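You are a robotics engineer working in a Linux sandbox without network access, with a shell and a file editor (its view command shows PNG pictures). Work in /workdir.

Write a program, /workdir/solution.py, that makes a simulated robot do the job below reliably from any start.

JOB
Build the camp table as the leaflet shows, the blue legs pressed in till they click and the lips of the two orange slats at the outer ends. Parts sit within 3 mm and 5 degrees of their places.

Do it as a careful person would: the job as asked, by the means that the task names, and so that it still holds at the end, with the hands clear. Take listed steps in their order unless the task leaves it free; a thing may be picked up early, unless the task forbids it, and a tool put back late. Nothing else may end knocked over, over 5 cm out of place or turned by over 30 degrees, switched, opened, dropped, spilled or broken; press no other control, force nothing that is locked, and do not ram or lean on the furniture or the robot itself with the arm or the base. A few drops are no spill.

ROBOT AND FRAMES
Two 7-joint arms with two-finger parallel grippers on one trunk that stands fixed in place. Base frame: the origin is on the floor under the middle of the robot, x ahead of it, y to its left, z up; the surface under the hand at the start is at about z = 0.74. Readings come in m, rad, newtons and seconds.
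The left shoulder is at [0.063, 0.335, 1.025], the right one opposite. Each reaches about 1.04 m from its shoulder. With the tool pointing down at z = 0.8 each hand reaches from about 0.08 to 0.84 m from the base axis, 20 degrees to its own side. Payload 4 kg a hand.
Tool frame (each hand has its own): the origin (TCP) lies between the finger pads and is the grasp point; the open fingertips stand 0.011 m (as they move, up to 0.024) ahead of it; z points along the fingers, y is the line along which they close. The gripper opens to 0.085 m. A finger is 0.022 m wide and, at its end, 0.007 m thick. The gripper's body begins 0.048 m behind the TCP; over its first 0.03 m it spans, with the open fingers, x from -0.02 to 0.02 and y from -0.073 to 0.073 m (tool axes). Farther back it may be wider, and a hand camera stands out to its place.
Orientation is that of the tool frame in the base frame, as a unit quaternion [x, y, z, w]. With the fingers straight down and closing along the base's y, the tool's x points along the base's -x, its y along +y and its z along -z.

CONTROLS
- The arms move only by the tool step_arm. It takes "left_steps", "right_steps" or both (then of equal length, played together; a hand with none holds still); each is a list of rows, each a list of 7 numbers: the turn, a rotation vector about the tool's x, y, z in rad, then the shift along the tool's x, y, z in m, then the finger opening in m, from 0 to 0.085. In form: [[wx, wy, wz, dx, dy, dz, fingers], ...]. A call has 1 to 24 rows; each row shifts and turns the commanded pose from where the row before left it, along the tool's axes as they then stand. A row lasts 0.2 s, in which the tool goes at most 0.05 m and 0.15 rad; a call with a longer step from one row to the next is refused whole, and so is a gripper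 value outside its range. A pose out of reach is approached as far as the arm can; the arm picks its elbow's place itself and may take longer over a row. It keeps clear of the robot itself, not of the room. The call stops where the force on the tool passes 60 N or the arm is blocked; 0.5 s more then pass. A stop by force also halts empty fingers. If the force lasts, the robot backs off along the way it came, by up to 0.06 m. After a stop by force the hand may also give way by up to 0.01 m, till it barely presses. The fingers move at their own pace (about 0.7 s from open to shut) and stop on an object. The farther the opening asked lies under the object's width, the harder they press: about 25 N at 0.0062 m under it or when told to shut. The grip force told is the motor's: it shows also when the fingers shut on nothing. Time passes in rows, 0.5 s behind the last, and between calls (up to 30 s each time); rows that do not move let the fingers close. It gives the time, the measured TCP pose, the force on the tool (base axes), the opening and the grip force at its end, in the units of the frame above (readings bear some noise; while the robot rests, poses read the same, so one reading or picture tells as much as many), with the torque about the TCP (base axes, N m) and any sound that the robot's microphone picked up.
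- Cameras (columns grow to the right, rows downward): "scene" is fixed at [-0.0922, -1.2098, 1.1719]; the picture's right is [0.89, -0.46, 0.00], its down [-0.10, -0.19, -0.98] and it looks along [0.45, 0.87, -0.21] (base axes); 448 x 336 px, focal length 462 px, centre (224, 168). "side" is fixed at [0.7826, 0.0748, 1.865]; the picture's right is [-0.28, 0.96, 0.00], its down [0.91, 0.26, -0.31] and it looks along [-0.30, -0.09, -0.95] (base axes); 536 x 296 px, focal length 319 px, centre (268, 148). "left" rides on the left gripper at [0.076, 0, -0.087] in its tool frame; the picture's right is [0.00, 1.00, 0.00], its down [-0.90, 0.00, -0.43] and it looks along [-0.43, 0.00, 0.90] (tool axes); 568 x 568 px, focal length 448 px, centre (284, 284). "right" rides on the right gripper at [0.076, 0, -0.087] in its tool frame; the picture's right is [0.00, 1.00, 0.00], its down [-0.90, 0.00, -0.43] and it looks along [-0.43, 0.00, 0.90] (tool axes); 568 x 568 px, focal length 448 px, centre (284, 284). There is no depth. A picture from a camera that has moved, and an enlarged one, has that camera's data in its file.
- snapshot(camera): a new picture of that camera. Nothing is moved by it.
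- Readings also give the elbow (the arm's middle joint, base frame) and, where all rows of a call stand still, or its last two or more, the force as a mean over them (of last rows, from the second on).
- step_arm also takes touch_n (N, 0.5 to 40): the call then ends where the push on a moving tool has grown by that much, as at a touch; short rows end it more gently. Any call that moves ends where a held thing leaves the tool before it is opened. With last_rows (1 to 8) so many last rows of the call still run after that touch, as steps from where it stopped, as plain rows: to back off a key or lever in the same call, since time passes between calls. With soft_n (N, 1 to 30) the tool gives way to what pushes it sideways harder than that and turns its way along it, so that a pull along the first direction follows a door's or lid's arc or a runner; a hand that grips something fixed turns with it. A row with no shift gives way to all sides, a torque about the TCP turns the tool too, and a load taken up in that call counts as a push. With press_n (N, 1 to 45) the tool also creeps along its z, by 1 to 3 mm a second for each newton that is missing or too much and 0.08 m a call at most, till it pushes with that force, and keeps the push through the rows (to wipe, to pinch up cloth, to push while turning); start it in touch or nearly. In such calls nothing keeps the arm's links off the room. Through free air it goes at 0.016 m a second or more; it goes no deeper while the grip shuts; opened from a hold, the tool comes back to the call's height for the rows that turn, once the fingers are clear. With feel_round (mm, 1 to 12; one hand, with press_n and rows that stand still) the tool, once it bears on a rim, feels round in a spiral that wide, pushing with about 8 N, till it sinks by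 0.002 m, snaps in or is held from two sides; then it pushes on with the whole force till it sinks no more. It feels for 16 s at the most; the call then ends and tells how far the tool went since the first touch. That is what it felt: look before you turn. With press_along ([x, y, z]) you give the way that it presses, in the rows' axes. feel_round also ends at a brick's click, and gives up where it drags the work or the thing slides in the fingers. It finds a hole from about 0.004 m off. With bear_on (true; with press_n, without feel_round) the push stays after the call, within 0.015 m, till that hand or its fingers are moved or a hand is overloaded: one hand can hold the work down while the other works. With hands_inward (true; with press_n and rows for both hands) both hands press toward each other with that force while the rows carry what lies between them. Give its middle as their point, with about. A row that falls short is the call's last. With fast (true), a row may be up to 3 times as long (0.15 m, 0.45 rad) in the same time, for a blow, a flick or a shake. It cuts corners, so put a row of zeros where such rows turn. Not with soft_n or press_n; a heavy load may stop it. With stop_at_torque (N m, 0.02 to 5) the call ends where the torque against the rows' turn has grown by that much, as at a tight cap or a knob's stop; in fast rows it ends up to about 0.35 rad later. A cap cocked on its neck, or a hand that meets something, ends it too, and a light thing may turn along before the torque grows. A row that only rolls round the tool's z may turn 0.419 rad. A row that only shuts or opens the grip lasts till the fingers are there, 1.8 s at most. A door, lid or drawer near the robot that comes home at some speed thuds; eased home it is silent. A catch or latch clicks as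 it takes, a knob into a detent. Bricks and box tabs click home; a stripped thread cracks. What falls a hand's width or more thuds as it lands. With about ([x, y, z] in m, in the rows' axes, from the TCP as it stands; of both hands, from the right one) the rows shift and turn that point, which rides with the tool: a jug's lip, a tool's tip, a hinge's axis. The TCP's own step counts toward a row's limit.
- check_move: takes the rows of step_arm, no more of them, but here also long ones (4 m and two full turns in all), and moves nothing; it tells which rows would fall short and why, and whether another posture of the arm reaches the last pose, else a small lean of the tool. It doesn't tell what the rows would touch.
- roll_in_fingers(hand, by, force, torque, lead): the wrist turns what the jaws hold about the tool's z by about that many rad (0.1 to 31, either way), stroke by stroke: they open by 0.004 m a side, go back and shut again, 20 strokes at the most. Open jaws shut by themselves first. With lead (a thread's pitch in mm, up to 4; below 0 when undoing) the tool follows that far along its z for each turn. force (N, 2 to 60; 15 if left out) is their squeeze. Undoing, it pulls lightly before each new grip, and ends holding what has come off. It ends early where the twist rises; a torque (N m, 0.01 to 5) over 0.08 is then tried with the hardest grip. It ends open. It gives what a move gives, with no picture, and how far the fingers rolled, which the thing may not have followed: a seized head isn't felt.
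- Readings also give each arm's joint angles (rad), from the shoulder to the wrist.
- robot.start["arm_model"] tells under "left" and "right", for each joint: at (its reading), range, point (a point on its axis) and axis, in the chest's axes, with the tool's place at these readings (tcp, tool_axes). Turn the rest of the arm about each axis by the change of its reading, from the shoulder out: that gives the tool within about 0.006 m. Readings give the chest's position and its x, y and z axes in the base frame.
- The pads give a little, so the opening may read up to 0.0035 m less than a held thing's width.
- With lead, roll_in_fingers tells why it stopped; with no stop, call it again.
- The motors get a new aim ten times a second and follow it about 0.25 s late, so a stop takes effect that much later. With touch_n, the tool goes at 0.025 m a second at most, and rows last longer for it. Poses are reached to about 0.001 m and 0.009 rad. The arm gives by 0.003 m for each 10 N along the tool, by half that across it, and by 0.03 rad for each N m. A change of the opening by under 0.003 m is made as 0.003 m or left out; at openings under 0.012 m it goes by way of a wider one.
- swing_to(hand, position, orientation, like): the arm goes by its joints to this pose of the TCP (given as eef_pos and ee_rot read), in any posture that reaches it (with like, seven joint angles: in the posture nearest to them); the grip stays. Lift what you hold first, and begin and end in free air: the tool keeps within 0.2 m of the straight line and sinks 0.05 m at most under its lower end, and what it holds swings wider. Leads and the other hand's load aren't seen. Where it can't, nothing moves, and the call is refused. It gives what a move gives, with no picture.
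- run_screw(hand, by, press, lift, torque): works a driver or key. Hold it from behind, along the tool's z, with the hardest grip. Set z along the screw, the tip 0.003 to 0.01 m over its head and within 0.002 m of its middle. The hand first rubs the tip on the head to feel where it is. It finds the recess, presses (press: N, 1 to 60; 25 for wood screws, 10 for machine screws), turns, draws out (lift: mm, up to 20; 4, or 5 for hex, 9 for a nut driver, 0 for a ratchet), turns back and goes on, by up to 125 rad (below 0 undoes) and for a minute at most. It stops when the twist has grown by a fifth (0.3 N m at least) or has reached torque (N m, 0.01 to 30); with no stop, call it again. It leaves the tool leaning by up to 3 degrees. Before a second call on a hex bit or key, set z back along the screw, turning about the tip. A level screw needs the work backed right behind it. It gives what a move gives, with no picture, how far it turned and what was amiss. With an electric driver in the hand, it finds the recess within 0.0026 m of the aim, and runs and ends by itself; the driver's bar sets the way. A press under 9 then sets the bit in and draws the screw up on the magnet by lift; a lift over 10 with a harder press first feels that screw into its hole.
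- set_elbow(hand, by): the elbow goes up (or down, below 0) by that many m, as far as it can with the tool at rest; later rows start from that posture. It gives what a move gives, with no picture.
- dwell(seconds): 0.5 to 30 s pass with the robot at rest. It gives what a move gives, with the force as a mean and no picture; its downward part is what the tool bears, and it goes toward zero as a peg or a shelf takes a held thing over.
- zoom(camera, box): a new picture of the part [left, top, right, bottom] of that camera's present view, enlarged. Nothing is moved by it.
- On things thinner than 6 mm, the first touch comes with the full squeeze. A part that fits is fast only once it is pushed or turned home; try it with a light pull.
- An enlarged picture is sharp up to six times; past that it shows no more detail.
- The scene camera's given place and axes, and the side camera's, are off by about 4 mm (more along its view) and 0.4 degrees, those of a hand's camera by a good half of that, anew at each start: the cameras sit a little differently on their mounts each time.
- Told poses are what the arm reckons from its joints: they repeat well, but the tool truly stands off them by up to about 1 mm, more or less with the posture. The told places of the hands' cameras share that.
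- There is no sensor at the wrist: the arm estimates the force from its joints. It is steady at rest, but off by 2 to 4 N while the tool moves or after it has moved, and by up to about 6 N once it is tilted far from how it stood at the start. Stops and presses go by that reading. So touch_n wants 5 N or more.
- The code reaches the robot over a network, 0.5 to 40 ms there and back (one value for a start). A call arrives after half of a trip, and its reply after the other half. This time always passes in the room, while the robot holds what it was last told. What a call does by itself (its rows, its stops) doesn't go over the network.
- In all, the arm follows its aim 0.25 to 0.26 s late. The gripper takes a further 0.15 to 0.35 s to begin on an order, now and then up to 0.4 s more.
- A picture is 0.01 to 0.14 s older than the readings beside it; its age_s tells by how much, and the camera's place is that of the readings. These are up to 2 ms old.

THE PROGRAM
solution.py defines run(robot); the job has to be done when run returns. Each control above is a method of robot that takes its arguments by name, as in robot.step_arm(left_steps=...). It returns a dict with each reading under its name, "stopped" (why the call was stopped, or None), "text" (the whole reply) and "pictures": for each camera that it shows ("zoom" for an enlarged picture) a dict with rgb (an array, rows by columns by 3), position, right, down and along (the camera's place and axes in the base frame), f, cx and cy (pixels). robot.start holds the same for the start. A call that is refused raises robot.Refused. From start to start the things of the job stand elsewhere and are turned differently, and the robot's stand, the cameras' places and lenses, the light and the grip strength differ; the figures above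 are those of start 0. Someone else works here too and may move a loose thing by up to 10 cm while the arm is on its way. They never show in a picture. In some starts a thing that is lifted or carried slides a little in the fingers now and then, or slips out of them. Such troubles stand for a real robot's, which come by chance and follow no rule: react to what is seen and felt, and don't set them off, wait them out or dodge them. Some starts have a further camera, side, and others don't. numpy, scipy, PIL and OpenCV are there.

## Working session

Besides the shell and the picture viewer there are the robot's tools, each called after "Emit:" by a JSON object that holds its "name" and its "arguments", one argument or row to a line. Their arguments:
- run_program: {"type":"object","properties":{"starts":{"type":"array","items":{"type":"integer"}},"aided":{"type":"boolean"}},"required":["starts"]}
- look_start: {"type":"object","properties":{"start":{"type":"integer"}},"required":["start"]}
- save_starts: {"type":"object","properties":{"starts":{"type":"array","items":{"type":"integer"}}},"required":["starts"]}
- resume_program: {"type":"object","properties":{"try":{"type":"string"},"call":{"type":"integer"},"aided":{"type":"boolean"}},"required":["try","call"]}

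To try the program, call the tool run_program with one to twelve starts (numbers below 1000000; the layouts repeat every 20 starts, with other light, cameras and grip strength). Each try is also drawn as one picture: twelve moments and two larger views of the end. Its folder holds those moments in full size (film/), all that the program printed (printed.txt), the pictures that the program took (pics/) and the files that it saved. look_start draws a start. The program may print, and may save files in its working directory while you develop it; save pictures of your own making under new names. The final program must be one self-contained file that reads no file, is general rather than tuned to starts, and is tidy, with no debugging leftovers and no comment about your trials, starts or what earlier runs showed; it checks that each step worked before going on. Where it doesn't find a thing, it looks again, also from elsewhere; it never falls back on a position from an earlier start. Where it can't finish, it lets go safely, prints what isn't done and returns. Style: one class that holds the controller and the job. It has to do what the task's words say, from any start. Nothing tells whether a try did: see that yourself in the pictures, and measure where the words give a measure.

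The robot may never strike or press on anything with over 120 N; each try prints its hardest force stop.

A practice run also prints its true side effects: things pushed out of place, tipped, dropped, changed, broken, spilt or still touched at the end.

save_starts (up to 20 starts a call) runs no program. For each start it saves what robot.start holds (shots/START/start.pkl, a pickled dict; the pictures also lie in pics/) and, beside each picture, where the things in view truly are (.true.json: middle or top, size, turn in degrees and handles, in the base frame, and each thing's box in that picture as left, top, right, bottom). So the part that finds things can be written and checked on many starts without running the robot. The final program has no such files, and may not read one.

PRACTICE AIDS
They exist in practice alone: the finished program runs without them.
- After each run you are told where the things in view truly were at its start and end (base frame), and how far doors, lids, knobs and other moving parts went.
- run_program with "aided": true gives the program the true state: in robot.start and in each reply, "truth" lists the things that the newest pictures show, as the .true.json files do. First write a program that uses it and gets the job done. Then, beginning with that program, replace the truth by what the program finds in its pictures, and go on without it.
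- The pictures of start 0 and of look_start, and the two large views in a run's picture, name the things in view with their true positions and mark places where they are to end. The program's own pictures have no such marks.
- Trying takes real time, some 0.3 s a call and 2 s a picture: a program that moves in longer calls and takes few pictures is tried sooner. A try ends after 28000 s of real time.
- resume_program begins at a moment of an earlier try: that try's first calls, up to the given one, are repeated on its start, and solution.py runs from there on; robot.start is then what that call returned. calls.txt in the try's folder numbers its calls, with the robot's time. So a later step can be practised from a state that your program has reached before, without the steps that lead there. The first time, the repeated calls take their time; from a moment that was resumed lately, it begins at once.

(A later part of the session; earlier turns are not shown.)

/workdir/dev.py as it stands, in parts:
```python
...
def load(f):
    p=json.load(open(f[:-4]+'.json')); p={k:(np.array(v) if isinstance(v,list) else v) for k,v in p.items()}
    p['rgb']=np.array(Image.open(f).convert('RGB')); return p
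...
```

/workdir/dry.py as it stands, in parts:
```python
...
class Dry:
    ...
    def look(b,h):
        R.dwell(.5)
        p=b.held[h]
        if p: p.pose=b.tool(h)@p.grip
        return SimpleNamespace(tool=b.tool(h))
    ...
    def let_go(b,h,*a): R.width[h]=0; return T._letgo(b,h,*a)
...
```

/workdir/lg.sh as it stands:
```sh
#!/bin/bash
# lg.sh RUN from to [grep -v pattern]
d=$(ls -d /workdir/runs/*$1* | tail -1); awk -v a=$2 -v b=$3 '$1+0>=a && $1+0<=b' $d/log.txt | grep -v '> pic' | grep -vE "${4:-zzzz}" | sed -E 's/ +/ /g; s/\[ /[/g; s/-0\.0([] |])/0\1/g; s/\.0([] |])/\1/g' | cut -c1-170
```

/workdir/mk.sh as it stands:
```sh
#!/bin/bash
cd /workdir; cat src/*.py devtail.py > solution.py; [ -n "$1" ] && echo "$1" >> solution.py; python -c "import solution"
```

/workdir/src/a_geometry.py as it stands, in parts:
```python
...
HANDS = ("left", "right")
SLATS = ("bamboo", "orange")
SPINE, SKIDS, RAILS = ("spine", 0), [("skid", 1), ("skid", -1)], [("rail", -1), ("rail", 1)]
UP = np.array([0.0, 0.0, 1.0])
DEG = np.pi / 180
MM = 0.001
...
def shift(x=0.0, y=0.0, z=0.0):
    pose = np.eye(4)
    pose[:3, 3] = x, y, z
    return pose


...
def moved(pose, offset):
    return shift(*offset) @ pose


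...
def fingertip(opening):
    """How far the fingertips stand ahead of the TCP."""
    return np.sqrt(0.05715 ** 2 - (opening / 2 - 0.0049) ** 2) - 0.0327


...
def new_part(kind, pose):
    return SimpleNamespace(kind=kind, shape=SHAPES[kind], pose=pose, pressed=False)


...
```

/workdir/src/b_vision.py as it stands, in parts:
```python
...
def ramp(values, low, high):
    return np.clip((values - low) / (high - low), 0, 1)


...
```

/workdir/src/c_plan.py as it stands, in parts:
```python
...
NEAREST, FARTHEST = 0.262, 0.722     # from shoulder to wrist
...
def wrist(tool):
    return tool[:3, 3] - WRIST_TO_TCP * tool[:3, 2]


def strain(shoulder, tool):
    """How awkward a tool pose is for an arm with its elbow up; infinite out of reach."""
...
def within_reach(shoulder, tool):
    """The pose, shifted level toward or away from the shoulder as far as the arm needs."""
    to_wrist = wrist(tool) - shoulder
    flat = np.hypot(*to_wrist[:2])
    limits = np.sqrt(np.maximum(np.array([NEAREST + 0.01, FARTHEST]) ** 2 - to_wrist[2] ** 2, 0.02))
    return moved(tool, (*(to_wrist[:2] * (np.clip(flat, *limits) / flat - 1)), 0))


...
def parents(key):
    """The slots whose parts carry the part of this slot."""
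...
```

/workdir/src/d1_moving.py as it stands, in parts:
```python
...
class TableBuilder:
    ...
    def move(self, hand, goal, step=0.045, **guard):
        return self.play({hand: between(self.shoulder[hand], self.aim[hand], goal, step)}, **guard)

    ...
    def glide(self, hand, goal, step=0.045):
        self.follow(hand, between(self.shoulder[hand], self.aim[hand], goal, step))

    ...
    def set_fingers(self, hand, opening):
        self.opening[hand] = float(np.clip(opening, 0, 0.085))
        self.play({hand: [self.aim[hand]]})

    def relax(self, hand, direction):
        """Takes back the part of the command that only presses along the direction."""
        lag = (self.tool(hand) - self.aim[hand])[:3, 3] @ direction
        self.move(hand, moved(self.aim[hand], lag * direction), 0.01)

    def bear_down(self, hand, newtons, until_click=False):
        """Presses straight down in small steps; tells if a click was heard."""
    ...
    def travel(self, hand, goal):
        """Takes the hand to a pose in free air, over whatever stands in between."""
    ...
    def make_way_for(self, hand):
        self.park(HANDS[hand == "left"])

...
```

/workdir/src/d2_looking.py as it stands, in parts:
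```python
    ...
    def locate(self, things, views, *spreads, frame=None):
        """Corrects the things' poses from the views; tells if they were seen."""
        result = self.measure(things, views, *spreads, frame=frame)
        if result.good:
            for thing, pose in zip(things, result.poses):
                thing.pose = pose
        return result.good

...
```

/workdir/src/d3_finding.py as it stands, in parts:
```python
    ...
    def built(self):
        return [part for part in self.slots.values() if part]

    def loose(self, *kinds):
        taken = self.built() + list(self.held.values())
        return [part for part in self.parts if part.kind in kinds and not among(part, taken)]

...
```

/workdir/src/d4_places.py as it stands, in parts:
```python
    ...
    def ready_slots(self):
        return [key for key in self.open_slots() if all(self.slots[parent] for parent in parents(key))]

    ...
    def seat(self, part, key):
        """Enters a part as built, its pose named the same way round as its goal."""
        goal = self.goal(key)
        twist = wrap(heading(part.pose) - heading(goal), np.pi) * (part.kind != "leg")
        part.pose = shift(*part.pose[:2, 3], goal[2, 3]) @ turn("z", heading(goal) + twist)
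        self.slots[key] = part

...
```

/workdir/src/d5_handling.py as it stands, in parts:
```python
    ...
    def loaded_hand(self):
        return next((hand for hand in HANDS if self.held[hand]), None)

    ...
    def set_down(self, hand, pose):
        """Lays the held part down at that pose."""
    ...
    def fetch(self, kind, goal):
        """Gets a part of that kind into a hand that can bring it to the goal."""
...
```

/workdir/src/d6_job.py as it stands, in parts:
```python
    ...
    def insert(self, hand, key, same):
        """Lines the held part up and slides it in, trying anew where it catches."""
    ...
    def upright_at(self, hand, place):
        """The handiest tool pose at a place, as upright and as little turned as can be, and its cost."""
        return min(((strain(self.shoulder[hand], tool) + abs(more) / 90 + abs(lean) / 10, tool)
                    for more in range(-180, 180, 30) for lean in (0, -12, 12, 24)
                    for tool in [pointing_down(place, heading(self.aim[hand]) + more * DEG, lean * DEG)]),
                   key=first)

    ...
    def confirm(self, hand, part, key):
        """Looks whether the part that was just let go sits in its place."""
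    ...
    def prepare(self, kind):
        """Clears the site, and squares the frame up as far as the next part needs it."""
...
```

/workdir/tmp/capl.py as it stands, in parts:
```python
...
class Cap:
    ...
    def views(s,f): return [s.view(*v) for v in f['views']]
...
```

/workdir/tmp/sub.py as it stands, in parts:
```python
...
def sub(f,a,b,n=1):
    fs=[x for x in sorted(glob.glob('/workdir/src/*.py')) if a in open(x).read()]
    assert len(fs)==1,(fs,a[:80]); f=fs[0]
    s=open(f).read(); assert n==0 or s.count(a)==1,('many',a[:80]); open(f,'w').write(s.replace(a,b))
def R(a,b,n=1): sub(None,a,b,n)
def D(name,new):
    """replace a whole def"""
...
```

```bash
cd /workdir && ./lg.sh 019_start86 96 135 'sfit|weight' | cut -c1-150; ./lg.sh 019_start86 150 183 'sfit|weight' | cut -c1-150 | tail -32; python - <<'E'
import pickle,glob,numpy as np
d=sorted(glob.glob('runs/*019_start86*'))[-1]
rec=pickle.load(open(d+'/rec.pkl','rb'))
for i in (125,127,129,133,170,172,175,179):
    n,k,r=rec[i]
    for h in ('left','right'):
        if h+'_steps' in k: print(i,h,np.round(r[h+'_joint angles'],2),r[h+'_elbow'])
E
```

```text
 96 > l 4 [426.7 188.4 1010.6|-179.8 -25.2 -0.2] F [1.4 2.1 1.7] w 84.8 q7 -0.77 
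 98 take_stock 8 items 
 98 fit spine v8 [536.6 109.1 767.8|0 0 91.5] d [-0.2 -0.6 -0. ] 0.1 n2333 s0.57 
 98 fit spine v8 [536.6 109.1 767.8|0 0 91.5] d [-0. -0. -0.] 0 n2333 s0.57 
 98 find_parts 8 items 
 98 check_built 8 items 
 98 fit spine v8 [536.6 109.1 767.1|0.4 0.3 91.5] d [-0. -0. -0.6] 0.5 n2357 s0.58 
 98 check_loose 8 items 
 98 fit orange v8 [563.7 -218.1 770.5|0.5 -0.1 -178.8] d [0.2 -0.3 0. ] 0.1 n17 s0.62 BAD
 98 fit orange v8 [552.3 299.3 769.8|0.7 0.2 -178.8] d [0.2 0.1 -0.4] 0.4 n1187 s0.63 
 98 fit bamboo v8 [562.5 -150.1 769.5|-0.1 0 1.3] d [0.5 -0.1 -0.6] 0.1 n355 s0.81 
 98 fit bamboo v8 [561 -82.2 769.3|-0.3 0.2 1.3] d [0.6 0.1 -0.4] 0.2 n403 s0.83 
 98 fit bamboo v8 [549.1 435 769.6|-0.2 0 1.3] d [0. -0. 0.3] 0.1 n515 s0.74 
 98 fit bamboo v8 [550.5 367.1 769.9|-0.4 0.2 1.4] d [-0.1 0.1 0.6] 0.3 n734 s0.79 
 98 fit bamboo v8 [547.6 503.1 769.5|0.3 -0.1 1.2] d [0.1 -0.3 0.4] 0.2 n360 s0.73 
 98 fit leg v8 [644.3 -288.7 765.7|0 0.4 0] d [0. 0. 0.] 0 n0 s0.00 BAD
 98 fit leg v8 [534.6 -291.3 766.1|-0.1 0.2 0] d [0. 0. 0.] 0 n0 s0.00 BAD
 98 fit leg v8 [479.6 -292.8 766.1|-0.2 0.3 0] d [0. 0. 0.] 0 n0 s0.00 BAD
 98 fit leg v8 [588.4 -290.7 766.1|-0.6 1 0] d [0. 0. 0.] 0 n0 s0.00 BAD
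 98 fit rail v8 [741.9 102.8 764.2|0.6 0 -88.7] d [0.6 -0. -0.6] 0.4 n1668 s0.67 
 98 fit rail v8 [691.8 101.7 764.3|0.3 0 -88.7] d [0.3 0. -0.6] 0.1 n1695 s0.67 
 98 fit skid v8 [791.3 -215.6 752|-12 5.5 -59.5] d [6.2 -7.5 -10. ] 3.8 n210 s0.65 
 98 fit skid v8 [818.1 426.1 760|-3.3 5.7 -27.8] d [-0. -0. 0.] 0 n2215 s0.61 
 98 check_loose = False
 98 orange[563.5 -217.8 770.5|0.5 -0.1 -178.7] orange[552.3 299.3 769.8|0.7 0.2 -178.8] bamboo[562.5 -150.1 769.5|-0.1 0 1.3] bamboo[561 -82.2 769.3|-
 98 mat [597.5 101.9 755.8|0 0 1.3] ['[822.4 130.8 740|0 0 -3.1]']
 98 finish_started 
 98 fill (skid,1) t=159 clock=162
 98 take left skid[818.1 426.1 760|-3.3 5.7 -27.8] way[-40.2 0 16.5|180 30 180]38 
 99 > l 23 [747.9 469.4 880.3|-176.3 24.4 154.3] F [0.1 -0.2 1.8] w 38 q7 -2.06 
 101 fit skid v1 [819 425 760.6|-2.8 5.6 -27.9] d [0.9 -1.1 0.5] 0.6 n501 s0.62 
 102 > l 2 [771.7 452.4 816.9|-177 24.4 153.5] F [1. 0.3 2.3] w 38 q7 -2.05 
 104 fit skid v1 [819.2 425.1 760.5|-3.1 5.5 -27.9] d [0.2 0.1 -0.1] 0.3 n454 s0.61 
 104 fit skid v2 [819.1 425.1 760.6|-3 5.5 -27.9] d [-0.1 -0. 0.1] 0.1 n948 s0.60 
 104 fit skid v2 [819 425.1 760.6|-3 5.5 -27.9] d [-0.1 0. 0. ] 0.1 n946 s0.60 
 104 fit skid v2 [827.4 420.1 756.2|88.4 3.1 -27.5] d [8.3 -5. -4.3] 2.8 n847 s0.39 
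 104 fit skid v2 [824.2 422.5 758.7|-96 3.7 -27.9] d [5.1 -2.5 -1.8] 3.5 n840 s0.36 
 105 > l 1 [775.2 450.8 809.6|-177 24.4 153.5] F [1.1 0.3 2.1] w 38 q7 -2.05 
 106 > l 4 [785.9 443.4 780.6|-176.6 24.6 153.7] F [-0.9 0.4 3.8] w 38 q7 -2.05 
 107 > l 1 [786 443.5 780.8|-176.6 24.6 153.7] F [-0.6 0.4 3.8] w 17.9 q7 -2.05 
 107 take = True
 108 > l 3 [786.3 443 810.2|-176.6 24.6 153.8] F [1.4 1.2 0.1] w 17.9 q7 -2.08 
 108 insert left (skid,1) [0 0 0|0 0 180] 
 108 line_up left (skid,1) [0 0 0|0 0 180] [-0.7 28. -0. ] 
 109 > l 24 [626.6 292.6 889.1|-172 16 40.6] F [0.6 -1.4 0.8] w 17.9 q7 -0.76 
 110 > l 7 [573.7 243 889.8|-179.9 30.3 1.6] F [0.2 -0.1 -1.3] w 17.9 q7 -0.25 
 111 > l 3 [574.4 242.8 809.5|180 30 1.7] F [0.1 -1.1 0.4] w 17.9 q7 -0.25 
 113 fit skid v1 [533.8 242 792.6|0.4 0.4 -178.2] d [0.6 -0. -0. ] 0.6 n325 s0.53 
 113 fit spine v1 [535.6 109.1 767.8|0 0 91.2] d [-1. 0. -0.] 0.3 n224 s0.63 
 113 fit spine v1 [535.6 109.1 767.8|0 0 91.2] d [-0. -0. -0.] 0 n224 s0.63 
 114 > l 1 [573.3 242.3 790.3|-179.7 30.4 1.3] F [-0.3 -0.3 0.7] w 17.9 q7 -0.25 
 115 > l 2 [573 242.4 784.4|-179.7 30.5 1.3] F [0.1 0.3 3. ] w 17.9 q7 -0.25 
 116 > l 1 [573.2 242.6 782.9|-179.7 30.5 1.3] F [-0.3 0.4 2.7] w 22.1 q7 -0.25 
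 117 > l 1 [573.2 242.6 783.1|-179.7 30.5 1.3] F [-0.3 0.5 3. ] w 17.9 q7 -0.25 
 118 > l 1 [573.2 242.6 783.1|-179.7 30.5 1.3] F [-0.3 0.5 3.2] w 17.9 q7 -0.25 
 120 fit skid v1 [533.1 241.7 767.7|-0.1 -0.1 -178.5] d [0.2 -0.1 0.9] 0.1 n320 s0.52 
 120 fit spine v2 [535.6 109.1 767.8|0 0 91.2] d [-0. -0.1 -0. ] 0 n295 s0.66 
 120 fit spine v2 [535.6 109.1 767.8|0 0 91.2] d [0. 0. -0.] 0 n295 s0.66 
 120 feed left [26.8 -999.6 0. ] 0.013 0.017 
 121 > l 5 [573 228.8 783.3|-179.7 30.5 1.3] F [0.2 -0.1 3.6] w 17.9 q7 -0.26 
 122 > l 5 [574.3 212.5 783.2|-179.7 30.5 1.3] F [-0.8 1.4 5.5] w 17.9 q7 -0.29 
 122 feed = True
 123 > l 1 [574.3 212.5 783.2|-179.7 30.5 1.3] F [-0.7 1.3 5.1] w 17.9 q7 -0.29 
 123 let_go left 
 124 > l 1 [573.4 212.3 782.6|-179.7 30.5 1.3] F [0.4 0.8 0. ] w 28.1 q7 -0.29 
 125 > l 2 [593.1 211.6 817.2|-179.7 30.4 1.3] F [0.1 -1.1 0.3] w 28.1 q7 -0.27 
 125 confirm left skid[534.8 211.7 767.9|0 -0.1 -178.6] (skid,1) 
 126 > l 1 [609.1 212.9 843|-179.7 30.4 1.3] F [-0.2 0.6 1.5] w 60.1 q7 -0.26 
 129 SHORT row 2 (row 2: joint 6 at its end (1 is at the shoulder); short by 0.012 m and 0 rad)
 129 > l 2 [602.1 219.3 899.8|-179.8 29.9 1.2] F [-0.9 -0.6 0.6] w 60.1 q7 -0.23 
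 131 SHORT row 1 (row 1: joint 6 at its end (1 is at the shoulder); short by 0.006 m and 0.017 rad)
 131 > l 1 [602.4 219.6 906.2|-179.7 29.5 1.3] F [-0.2 1.6 -0.2] w 60.1 q7 -0.23 
 133 SHORT row 1 (row 1: joint 6 at its end (1 is at the shoulder); short by 0.003 m and 0.017 rad)
 133 > l 1 [601.8 220.8 909.8|-179.7 29.7 1.3] F [0.3 0.5 -0.3] w 60.1 q7 -0.23 
 135 fit spine v2 [537.6 107.3 767.8|0 0 92] d [2.1 -1.8 -0. ] 0.8 n684 s0.43 
 135 fit spine v2 [537.7 107.3 767.8|0 0 92] d [0. -0. -0.] 0 n684 s0.43 
 135 fit skid v2 [533.7 211.7 767.7|0.2 -0.1 -178.6] d [-1.2 -0. -0.2] 0.2 n981 s0.60 
 135 fill (skid,-1) t=191 clock=227
 162 fit spine v2 [534.1 106.9 767.8|0 0 90.9] d [0. -0. -0.] 0 n363 s0.43 
 163 > r 1 [490.5 -27.9 789.4|178.4 53.7 -179.9] F [-3.8 -1.8 4.8] w 17.9 q7 2.50 
 165 fit skid v1 [536 -25.1 766.3|0.3 0.4 1.2] d [-0. 0. 0.] 0.1 n181 s0.77 
 165 fit spine+1 v2 [534.1 106.9 767.8|0 0 90.9] d [0. 0. -0.] 0 n364 s0.42 
 165 fit spine v2 [534.1 106.9 767.8|0 0 90.9] d [0. -0. -0.] 0 n365 s0.42 
 166 > r 1 [490.6 -27.9 789.4|178.4 53.7 -179.9] F [-3.6 -1.8 4.8] w 17.9 q7 2.50 
 168 fit skid v1 [536 -25.2 766.3|0.3 0.4 1.2] d [-0. 0. 0.] 0 n181 s0.78 
 168 fit spine+1 v2 [534.1 106.9 767.8|0 0 90.9] d [-0.1 0. -0. ] 0 n365 s0.42 
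 168 fit spine v2 [534.1 106.9 767.8|0 0 90.9] d [0. -0. -0.] 0 n366 s0.42 
 169 > r 1 [490.6 -28 789.4|178.4 53.7 -179.9] F [-3.6 -1.8 4.7] w 17.9 q7 2.50 
 169 feed right [-35.2 999.4 -0. ] 0.013 0.017 
 170 > r 5 [490.4 -17.2 789.4|178.6 53.7 -179.9] F [-1.9 -3.8 4.8] w 17.9 q7 2.51 
 171 > r 5 [489 0.5 789.4|178.6 53.7 -179.9] F [-3.5 -3. 5.4] w 17.9 q7 2.53 
 171 feed = True
 172 > r 1 [489 0.5 789.4|178.5 53.7 -179.8] F [-3.6 -1.9 4.6] w 17.9 q7 2.53 
 172 let_go right 
 173 > r 1 [489.4 -0.4 788.2|178.5 53.7 -179.8] F [-3.3 -2.1 1.8] w 28.1 q7 2.53 
 174 > r 2 [457 -1.5 812.1|178.5 53.7 -179.8] F [-2.6 -1.3 1.7] w 28.1 q7 2.81 
 174 confirm right skid[535.1 2 766.8|0.3 0.5 1.2] (skid,-1) 
 175 SHORT row 1 (row 1: the arm would meet the robot's body; short by 0.009 m and 0 rad)
 175 > r 1 [440 -1.9 824.8|178.5 53.7 -179.8] F [-1.9 -0.7 2.2] w 60.1 q7 2.99 
 177 SHORT row 1 (row 1: the arm would meet the robot's body; short by 0.008 m and 0 rad)
 177 > r 1 [440.1 -1.9 824.7|178.5 53.7 -179.8] F [-1.9 -0.8 2.3] w 60.1 q7 2.99 
 179 SHORT row 1 (row 1: the arm would meet the robot's body; short by 0.008 m and 0 rad)
 179 > r 1 [440.1 -1.9 824.7|178.5 53.7 -179.8] F [-2. -0.8 2.3] w 60.1 q7 2.99 
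 180 SETBACK the right hand did not get through
 180 withdraw 
 181 > r 1 [440.1 -1.9 824.7|178.5 53.7 -179.8] F [-2. -0.8 2.3] w 60.1 q7 2.99 
 182 SHORT row 1 (row 1: the arm would meet the robot's body; short by 0.006 m and 0 rad)
 182 > r 3 [439.8 -1.7 832|178.5 53.7 -179.8] F [-2.6 -2.3 1.7] w 60.1 q7 3.04 
 182 review 
 183 > r 24 [373.6 -66.7 979.7|163.6 -25.5 34.7] F [-1.7 -2. 2.2] w 85.3 q7 2.31 
125 left [ 0.1   1.24 -0.26  0.6   0.12  1.83 -0.27] [0.4561, 0.2958, 1.1618]
129 left [ 0.13  1.2  -0.16  0.42  0.03  2.04 -0.23] [0.4491, 0.2859, 1.1789]
133 left [ 0.12  1.18 -0.16  0.41  0.04  2.05 -0.23] [0.4469, 0.2869, 1.185]
170 right [ 1.56  1.05  0.75  2.18 -0.61 -0.4   2.51] [0.0699, 0.0379, 1.2292]
172 right [ 1.6   1.07  0.78  2.14 -0.65 -0.34  2.53] [0.0549, 0.042, 1.222]
175 right [ 1.64  0.89  0.64  2.22 -1.09 -0.44  2.99] [0.044, -0.0, 1.2859]
179 right [ 1.64  0.89  0.64  2.22 -1.09 -0.44  2.99] [0.044, -0.0, 1.2859]
```

View /workdir/tmp/a.png

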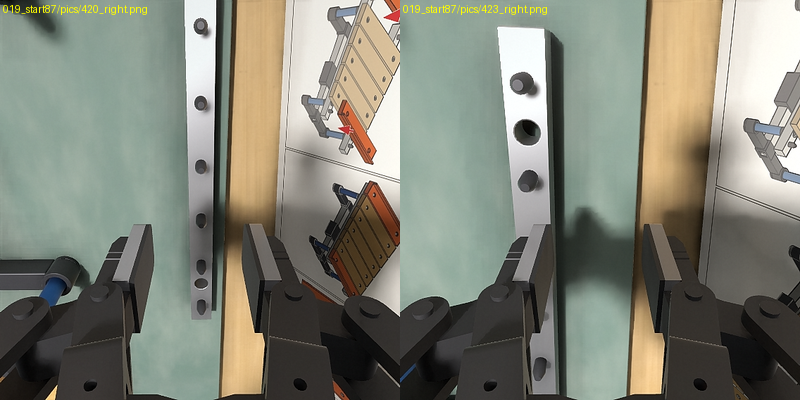

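```bash
cd /workdir && ./lg.sh 019_start87 374 402 'sfit|weight' | cut -c1-150 | grep -vE 'fit (bamboo|orange|leg)'; ls runs | tail -8; cat tmp/sub.py
```

```text
 375 > r 2 [359.3 110.1 1009|179.8 -25.1 0.1] F [-2.1 0.3 0.9] w 85.2 q7 -1.46 
 377 fit spine+7 v4 [406.1 29.2 767.3|0 0 88.1] d [-0.3 -1. 0.4] 0 n7777 s0.61 
 377 fit spine v4 [406.4 29.1 767.3|0 0 88.1] d [0.2 -0. -0. ] 0 n1804 s0.70 
 377 fit skid+2 v4 [408.8 134.6 767.3|0 0 -2.1] d [-0.5 -0.2 -0. ] 0.2 n2251 s0.54 
 377 fit skid+2 v4 [401.8 -76 767.3|0 0 -2.1] d [0.1 0.1 -0. ] 0.2 n2195 s0.56 
 377 take right rail[592.8 17.5 763.9|-0.8 0.2 88.3] way[0 0 17.6|180 0 0]38 
 378 > r 16 [590 17 891.2|179.4 0 88.4] F [-1.3 0.1 -0.2] w 37.7 q7 0.72 
 380 fit rail v1 [592.8 18.9 763.5|-0.7 0.2 88.3] d [0. 1.4 -0.4] 0.1 n465 s0.72 
 381 > r 2 [590.9 18.5 821.1|179.3 0.1 88.4] F [-2.4 -0.5 -1. ] w 37.7 q7 0.68 
 383 fit rail v1 [592.5 19.6 763.4|-0.7 0.2 88.2] d [-0.3 0.7 -0.1] 0.1 n433 s0.02 BAD
 383 SETBACK the rail is no longer where it was
 383 withdraw 
 384 > r 1 [591 18.5 821.3|179.3 0.1 88.4] F [-2.4 -0.5 -0.8] w 37.7 q7 0.68 
 385 > r 3 [590.8 18.8 860.9|179.4 0 88.4] F [-1.9 -0.1 -2.3] w 37.7 q7 0.70 
 385 review 
 386 > r 16 [480.6 -61 1009.9|179.7 -25 0] F [-1.7 0.9 -0.3] w 85.2 q7 -1.03 
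 389 > r 4 [621.5 -60.8 1009.1|179.7 -24.8 0] F [-0.9 -0.5 0.7] w 85.2 q7 -0.77 
 392 > r 5 [622.2 97.6 1009.4|179.6 -25 0.1] F [-1.8 0. -0.7] w 85.2 q7 -0.90 
 395 > r 4 [481.7 98.9 1008.6|179.7 -25 0] F [-1. -0.2 -0.1] w 85.2 q7 -1.19 
 398 > r 5 [359.9 -50.9 1010|179.9 -25.1 0] F [0.4 -0.3 0.1] w 85.2 q7 -1.32 
 401 > r 2 [436.7 -50.5 1009.4|179.7 -25 0] F [-2.5 -0.7 -0.6] w 85.2 q7 -1.12 
018_start71
018_start72
019_start80
019_start81
019_start82
019_start84
019_start86
019_start87
import glob
def sub(f,a,b,n=1):
    fs=[x for x in sorted(glob.glob('/workdir/src/*.py')) if a in open(x).read()]
    assert len(fs)==1,(fs,a[:80]); f=fs[0]
    s=open(f).read(); assert n==0 or s.count(a)==1,('many',a[:80]); open(f,'w').write(s.replace(a,b))
def R(a,b,n=1): sub(None,a,b,n)
def D(name,new):
    """replace a whole def"""
    import re
    hits=[]
    for f in sorted(glob.glob('/workdir/src/*.py')):
        s=open(f).read(); m=re.search(r'^( *)def %s\('%name,s,re.M)
        if m and len(m.group(1))<=4: hits.append((f,s,m))
    assert len(hits)==1,(name,len(hits)); f,s,m=hits[0]; ind=len(m.group(1))
    e=re.search(r'\n+(?= {0,%d}[^\s)\]])'%ind,s[m.end():]); end=m.end()+e.start() if e else len(s.rstrip('\n'))
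    new=new.strip('\n')
    open(f,'w').write(s[:m.start()]+new+s[end:] if new else s[:m.start()]+s[end:].lstrip('\n'))
V=B=G=C=None
```

```bash
cd /workdir && cp -r src old/src_019 && python - <<'E'
exec(open('/workdir/tmp/sub.py').read())
D('sits','''
    def sits(self, part, key, lenience=1.0, proud=0.0):
        """Tells if the part is in that slot, or stands no more than so much proud of it."""
        goal = self.goal(key)
        offset, angle = misfit(part.kind, part.pose, goal)
        offset[2] -= np.clip(offset[2], 0, proud)
        slack, most_askew = SLACK.get(part.kind, SLACK["slat"])
        askew = np.arccos(min(1.0, abs(long_axis(part.kind, part.pose) @ long_axis(part.kind, goal))))
        return ((np.abs(offset) < np.multiply(slack, (1, 1, lenience)) * MM).all()
                and askew < most_askew * lenience * DEG and angle < 12 * DEG)
''')
R('''           "rail": (0.023, 0.013, 0.010), "slat": (0.018, 0.0102, 0.0)}
''','''           "rail": (0.023, 0.013, 0.010), "slat": (0.018, 0.0102, 0.0)}
# How far off (mm) and askew (degrees) a part may look while it can only be in its place.
SLACK = {"spine": ((12, 12, 3.5), 6), "skid": ((4, 24, 3.5), 6), "leg": ((5, 5, 4.5), 4),
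         "rail": ((5, 5, 3.5), 2.5), "slat": ((5, 5, 3.5), 3)}
''')
R('''def misfit(kind''','''def long_axis(kind, pose):
    return pose[:3, 2 if kind == "leg" else 0]


def misfit(kind''')
R('''axis = part.pose[:3, 2 if part.kind == "leg" else 0]
''','''axis = long_axis(part.kind, part.pose)
''')
R('''        sunk = (self.site - built[0].pose)[2, 3]
        for part in built:
            part.pose = moved(part.pose, sunk * UP)
        rise = 1.2 * (len(built) > 2)
        if not (self.locate(built, views, (3, 3, rise, 0, 0, 1.2), (12, 8, rise, 0, 0, 3))
''','''        if not (self.locate(built, views, (3, 3, 0, 0, 0, 1.2), (12, 8, 0, 0, 0, 3))
''')
R('''            sunk = (self.site - self.slots[SPINE].pose)[2, 3]
            return moved(self.goal(key), offset + (lift + sunk) * UP) @ same
''','''            return moved(self.goal(key), offset + lift * UP) @ same
''')
R('''            if part and not any(self.slots[other] and key in parents(other) for other in self.slots):
''','''            if part and part.kind != "leg" and not any(key in parents(k) for k in self.slots if self.slots[k]):
''')
R('''new_part(part.kind, result.poses[0]), key, 1.6)''','''new_part(part.kind, result.poses[0]), key, 1.3)''')
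R('''    span = np.linalg.norm(to_wrist)
    if not NEAREST <= span <= FARTHEST + 0.006 or to_wrist[0] < 0.1:
''','''    span, off_trunk = np.linalg.norm(to_wrist), np.hypot(*wrist(tool)[:2])
    if not NEAREST <= span <= FARTHEST + 0.006 or to_wrist[0] < 0.1 or off_trunk < 0.23:
''')
R('''            + 2 * ramp(span, 0.29, 0.25) + 2 * ramp(bend, 0.5, 0.25))''',
'''            + 2 * ramp(span, 0.29, 0.25) + 2 * ramp(bend, 0.5, 0.25) + ramp(bend, 1.75, 1.95)
            + 2 * ramp(off_trunk, 0.29, 0.23))''')
R('''            self.travel(hand, within_reach(self.shoulder[hand], self.aim[hand] @ shift(z=-back)))
            views.append(self.look(hand))
''','''            pose = within_reach(self.shoulder[hand], self.aim[hand] @ shift(z=-back))
            if strain(self.shoulder[hand], pose) == np.inf:
                pose = self.upright_at(hand, part.pose[:3, 3] + (0.06 + back) * UP)[1]
            self.travel(hand, pose)
            views.append(self.look(hand))
''')
D('bring','''
    def bring(self, key):
        """Fetches a part and fits it; tells the hand and the part."""
        kind = key[0]
        hand, same = self.fetch(kind, moved(self.goal(key), 0.008 * (kind in SLATS) * UP))
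        part = self.held[hand]
        if kind == "spine":
            self.set_down(hand, self.site @ same)
            return hand, part
        self.insert(hand, key, same)
        clicked = kind == "leg" and self.bear_down(hand, 30, until_click=True)
        if kind == "rail":
            self.bear_down(hand, 10)
        if kind not in SLATS:
            self.relax(hand, self.goal(key)[:3, 1 if kind == "skid" else 2])
        if kind != "skid":
            part.pose = self.goal(key) @ same
        if clicked:
            self.seat(part, key)
        self.let_go(hand)
        return hand, part
''')
D('press_home','''
    def press_home(self, hand, part, key):
        """Presses on the part's middle with the shut fingertips; a leg till it clicks."""
        top = 0.006 if part.kind in SLATS else part.shape.corners[:, 2].max()
        tool = self.upright_at(hand, part.pose[:3, 3] + (top + fingertip(0)) * UP)[1]
        self.opening[hand] = 0.0
        self.travel(hand, moved(tool, 0.015 * UP))
        self.set_fingers(hand, 0.0)
        self.move(hand, tool, 0.005, touch_n=8)
        if part.kind != "leg":
            self.bear_down(hand, 10)
        elif self.bear_down(hand, 38, until_click=True):
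            self.seat(part, key)
        self.relax(hand, UP)
        self.glide(hand, moved(self.aim[hand], 0.03 * UP))
''')
D('fill','''
    def fill(self, key):
        """One step of the leaflet: fetches a part, fits it, and checks it unless it has clicked."""
        if not self.loaded_hand():
            self.prepare(key[0])
        hand, part = self.bring(key)
        if part.kind in (*SLATS, "leg") and not self.slots[key]:
            self.press_home(hand, part, key)
        if not self.slots[key]:
            self.confirm(hand, part, key)
''')
D('finish_started','''
    def finish_started(self):
        """Presses home and checks any loose part that is already in its place."""
        for key in self.ready_slots():
            for part in self.loose(key[0]):
                if self.slots[key] or not self.sits(part, key, 2, 0.018):
                    continue
                if not part.pressed:
                    hand = min(HANDS, key=lambda h: self.upright_at(h, part.pose[:3, 3] + 0.05 * UP)[0])
                    part.pressed = True
                    self.make_way_for(hand)
                    self.press_home(hand, part, key)
                    if not self.slots[key]:
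                        self.confirm(hand, part, key)
                elif self.sits(part, key, 1.2):
                    self.seat(part, key)
''')
E
cat src/*.py > /tmp/s.py && python -c "
import sys; sys.path.insert(0,'/tmp'); import s" && cat dry.py | head -120
```

```text
"""dry.py layouts: kinematic dry run without vision, to check the planning"""
import sys,pickle
sys.path.insert(0,'/workdir')
from vt import *
exec(open('/workdir/devtail.py').read())
LEAF=pickle.load(open('/workdir/tmp/leaf.pkl','rb'))
class Dry:
    class Refused(Exception): pass
    def __init__(s,L):
        s.start=pickle.load(open('/workdir/shots/%d/start.pkl'%L,'rb')); s.r={k:v for k,v in s.start.items() if k!='pictures'}; s.width=dict.fromkeys(HANDS,0.); s.P={}; s.bad=[]
        for h in HANDS: s.put(h,pointing_down((.4,.3 if h=='left' else -.3,1.1),0))
    def put(s,h,p):
        s.P[h]=p; s.r[h+'_eef_pos']=p[:3,3].tolist(); s.r[h+'_ee_rot']=Rotation.from_matrix(p[:3,:3]).as_quat().tolist()
    def swing_to(s,hand,position,orientation,like):
        p=shift(*position); p[:3,:3]=Rotation.from_quat(orientation).as_matrix(); s.put(hand,p); return dict(s.r,stopped=None)
    def dwell(s,seconds): s.r['clock']+=seconds; return dict(s.r,stopped=None,text='')
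    def step_arm(s,**k):
        b=DEV.b
        for h in HANDS:
            rows=k.get(h+'_steps',[]); assert len(rows)<=24
            for r in rows:
                assert np.linalg.norm(r[:3])<=.15 and np.linalg.norm(r[3:6])<=.05,r
                p=s.P[h]@nudge([*r[3:6],*r[:3]]); s.put(h,p); s.r[h+'_opening']=max(r[6],s.width[h] if r[6]==0 else 0)
                if strain(b.shoulder[h],p)==np.inf: s.bad.append(DEV.n+1); log('INF',h,ps(p),'span %.3f'%np.linalg.norm(wrist(p)-b.shoulder[h]))
                c=clearance(apply(p,hand_shape(round(s.r[h+'_opening']*1000)).skin),[t for t in b.obstacles(h) if t is not s.target])
                if c<-0.0005: s.bad.append(-DEV.n-1); log('HIT',h,ps(p),c)
            s.r['clock']+=.2*len(rows)+.5*bool(rows)
        return dict(s.r,stopped=None,heard='snap',text='')
def dry(L):
    R=Dry(L); R.target=None; T=TableBuilder
    def explore(b):
        b.table=.74; b.parts=true_parts('start%d'%L); m,b.fixtures=LEAF[L]; b.fixtures=[body(LEAFLET,b.fixtures)]
        b.mat=body(make_shape([block(166,440,(-15,0))],spacing=1),m); rel=b.relief([])
        for p in b.parts:
            if p.kind=='orange' and p.pose[1,1]>0: p.pose=p.pose@HALF_TURN
            if p.kind in('skid','rail') and p.tilt>0: p.pose=b.resting(p.kind,level(p.pose),turn('x',np.pi/2*(p.tilt>45)),rel)
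            if p.kind in('leg','bamboo','orange'): b.fixtures.append(body(CUP if p.kind=='leg' else RACK,shift(*p.pose[:2,3],.755)@turn('z',heading(m))))
        b.choose_site()
    def look(b,h):
        R.dwell(.5)
        p=b.held[h]
        if p: p.pose=b.tool(h)@p.grip
        return SimpleNamespace(tool=b.tool(h))
    T.explore=explore; T.look=look; T.review=lambda b,**k:None; T.mend_posture=lambda *a:None; T.snapshot=lambda *a:None; T.calibrate=lambda *a:None; T.view_from=lambda *a:None; T.turn_right_side_up=lambda *a:None
    T.measure=lambda b,things,*a,**k: SimpleNamespace(poses=[t.pose for t in things],good=True,evidence=1,count=500,share=.6)
    if not hasattr(T,'_take'): T._take=T.take; T._letgo=T.let_go
    def take(b,h,p,w): R.width[h]=w.width; R.target=p; return T._take(b,h,p,w)
    def let_go(b,h,*a): R.width[h]=0; return T._letgo(b,h,*a)
    T.bear_down=lambda *a,**k:True; T.take=take; T.let_go=let_go; T.PATIENCE=0
    DEV.n=0; DEV.depth=0; DEV.t0=t=time.time(); print(L,end=' '); run(R,'/workdir/tmp/dry%d.txt'%L); print('   calls',DEV.n,'clock %.0f'%R.r['clock'],'t %.0f'%(time.time()-t),'bad',sorted(set(R.bad)))
for L in sys.argv[1:] or range(20): dry(int(L))
```

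```bash
cd /workdir && ./mk.sh 'TableBuilder.PATIENCE = 3' && (python -u dry.py 6 8 0 > tmp/d1.txt 2>&1 & python -u dry.py 18 2 17 > tmp/d2.txt 2>&1; wait); cat tmp/d1.txt tmp/d2.txt
```

```text
6 the table is built
   calls 333 clock 487 t 59 bad [-138, 1]
8 the table is built
   calls 333 clock 469 t 79 bad [-135]
0 the table is built
   calls 333 clock 470 t 56 bad [-135]
18 the table is built
   calls 336 clock 479 t 57 bad [-137, 1, 2, 4, 6]
2 the table is built
   calls 342 clock 488 t 84 bad [-147, 1, 6]
17 the table is built
   calls 332 clock 469 t 52 bad [-136, 1, 6]
```

```bash
cd /workdir && grep -B4 -A2 -E 'HIT|INF' tmp/dry8.txt | cut -c1-150 | head -20;  grep -B1 -A1 -E 'INF' tmp/dry18.txt | cut -c1-150 | head -30
```

```text
 131    > l 12 [370.9 87.0 834.2|180.0 0.0 0.5] F [0. 0. 0.] w 0.0 q7 2.50  snap
 132    > l 1 [370.9 87.0 814.2|180.0 0.0 0.5] F [0. 0. 0.] w 0.0 q7 2.50  snap
 133    > l 1 [370.9 87.0 814.2|180.0 0.0 0.5] F [0. 0. 0.] w 0.0 q7 2.50  snap
 134    > l 4 [370.9 87.0 784.2|180.0 0.0 0.5] F [0. 0. 0.] w 0.0 q7 2.50  snap
 134    HIT left [371.0 78.4 784.2|180.0 0.0 0.5] -0.0008363636363627747
 134    HIT left [371.0 77.5 784.2|180.0 0.0 0.5] -0.0016999999999990564
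 134    HIT right [373.0 -174.4 784.2|180.0 0.0 0.5] -0.0008363636363633298
 134    HIT right [373.0 -173.5 784.2|180.0 0.0 0.5] -0.0016999999999997017
 135    > l 12 [371.0 77.5 784.2|180.0 0.0 0.5] F [0. 0. 0.] w 0.0 q7 2.50  snap
 135    > r 12 [373.0 -173.5 784.2|180.0 0.0 0.5] F [0. 0. 0.] w 0.0 q7 -2.49  snap
   0  fill (spine,0) t=0 clock=0
   0   INF left [464.6 -12.0 1104.2|-180.0 0.0 131.5] span 0.658
   0   INF left [468.2 -29.3 1104.4|180.0 0.0 138.8] span 0.670
   0   INF left [471.8 -46.7 1104.7|-180.0 0.0 146.2] span 0.682
   0   INF left [486.2 -116.0 1105.6|180.0 0.0 175.4] span 0.731
   1   > l 24 [486.2 -116.0 1105.6|180.0 0.0 175.4] F [0. 0. 0.] w 85.0 q7 2.42  snap
   1   INF left [489.8 -133.3 1105.8|-180.0 0.0 -177.3] span 0.744
   1   INF left [493.3 -150.7 1106.1|-180.0 0.0 -170.0] span 0.758
   1   INF left [496.9 -168.0 1106.3|-180.0 0.0 -162.7] span 0.771
   2   > l 3 [496.9 -168.0 1106.3|-180.0 0.0 -162.7] F [0. 0. 0.] w 85.0 q7 2.42  snap
   3   INF left [493.1 -148.9 1103.9|180.0 0.0 -157.7] span 0.755
   3   INF left [489.3 -129.8 1101.5|180.0 0.0 -152.7] span 0.740
   4   > l 24 [405.6 290.7 1048.8|180.0 0.0 -42.8] F [0. 0. 0.] w 85.0 q7 2.42  snap
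--
   5   take right spine[587.0 -41.0 767.0|0.0 0.0 64.0] way[0.0 0.0 13.6|180.0 0.0 0.0]64 
   5    INF right [326.6 -522.6 995.2|-180.0 0.1 140.5] span 0.428
   5    INF right [322.7 -534.3 989.7|-180.0 0.1 147.9] span 0.427
   6    > r 24 [307.2 -581.1 967.7|-179.9 0.1 177.5] F [0. 0. 0.] w 64.0 q7 -2.59  snap
```

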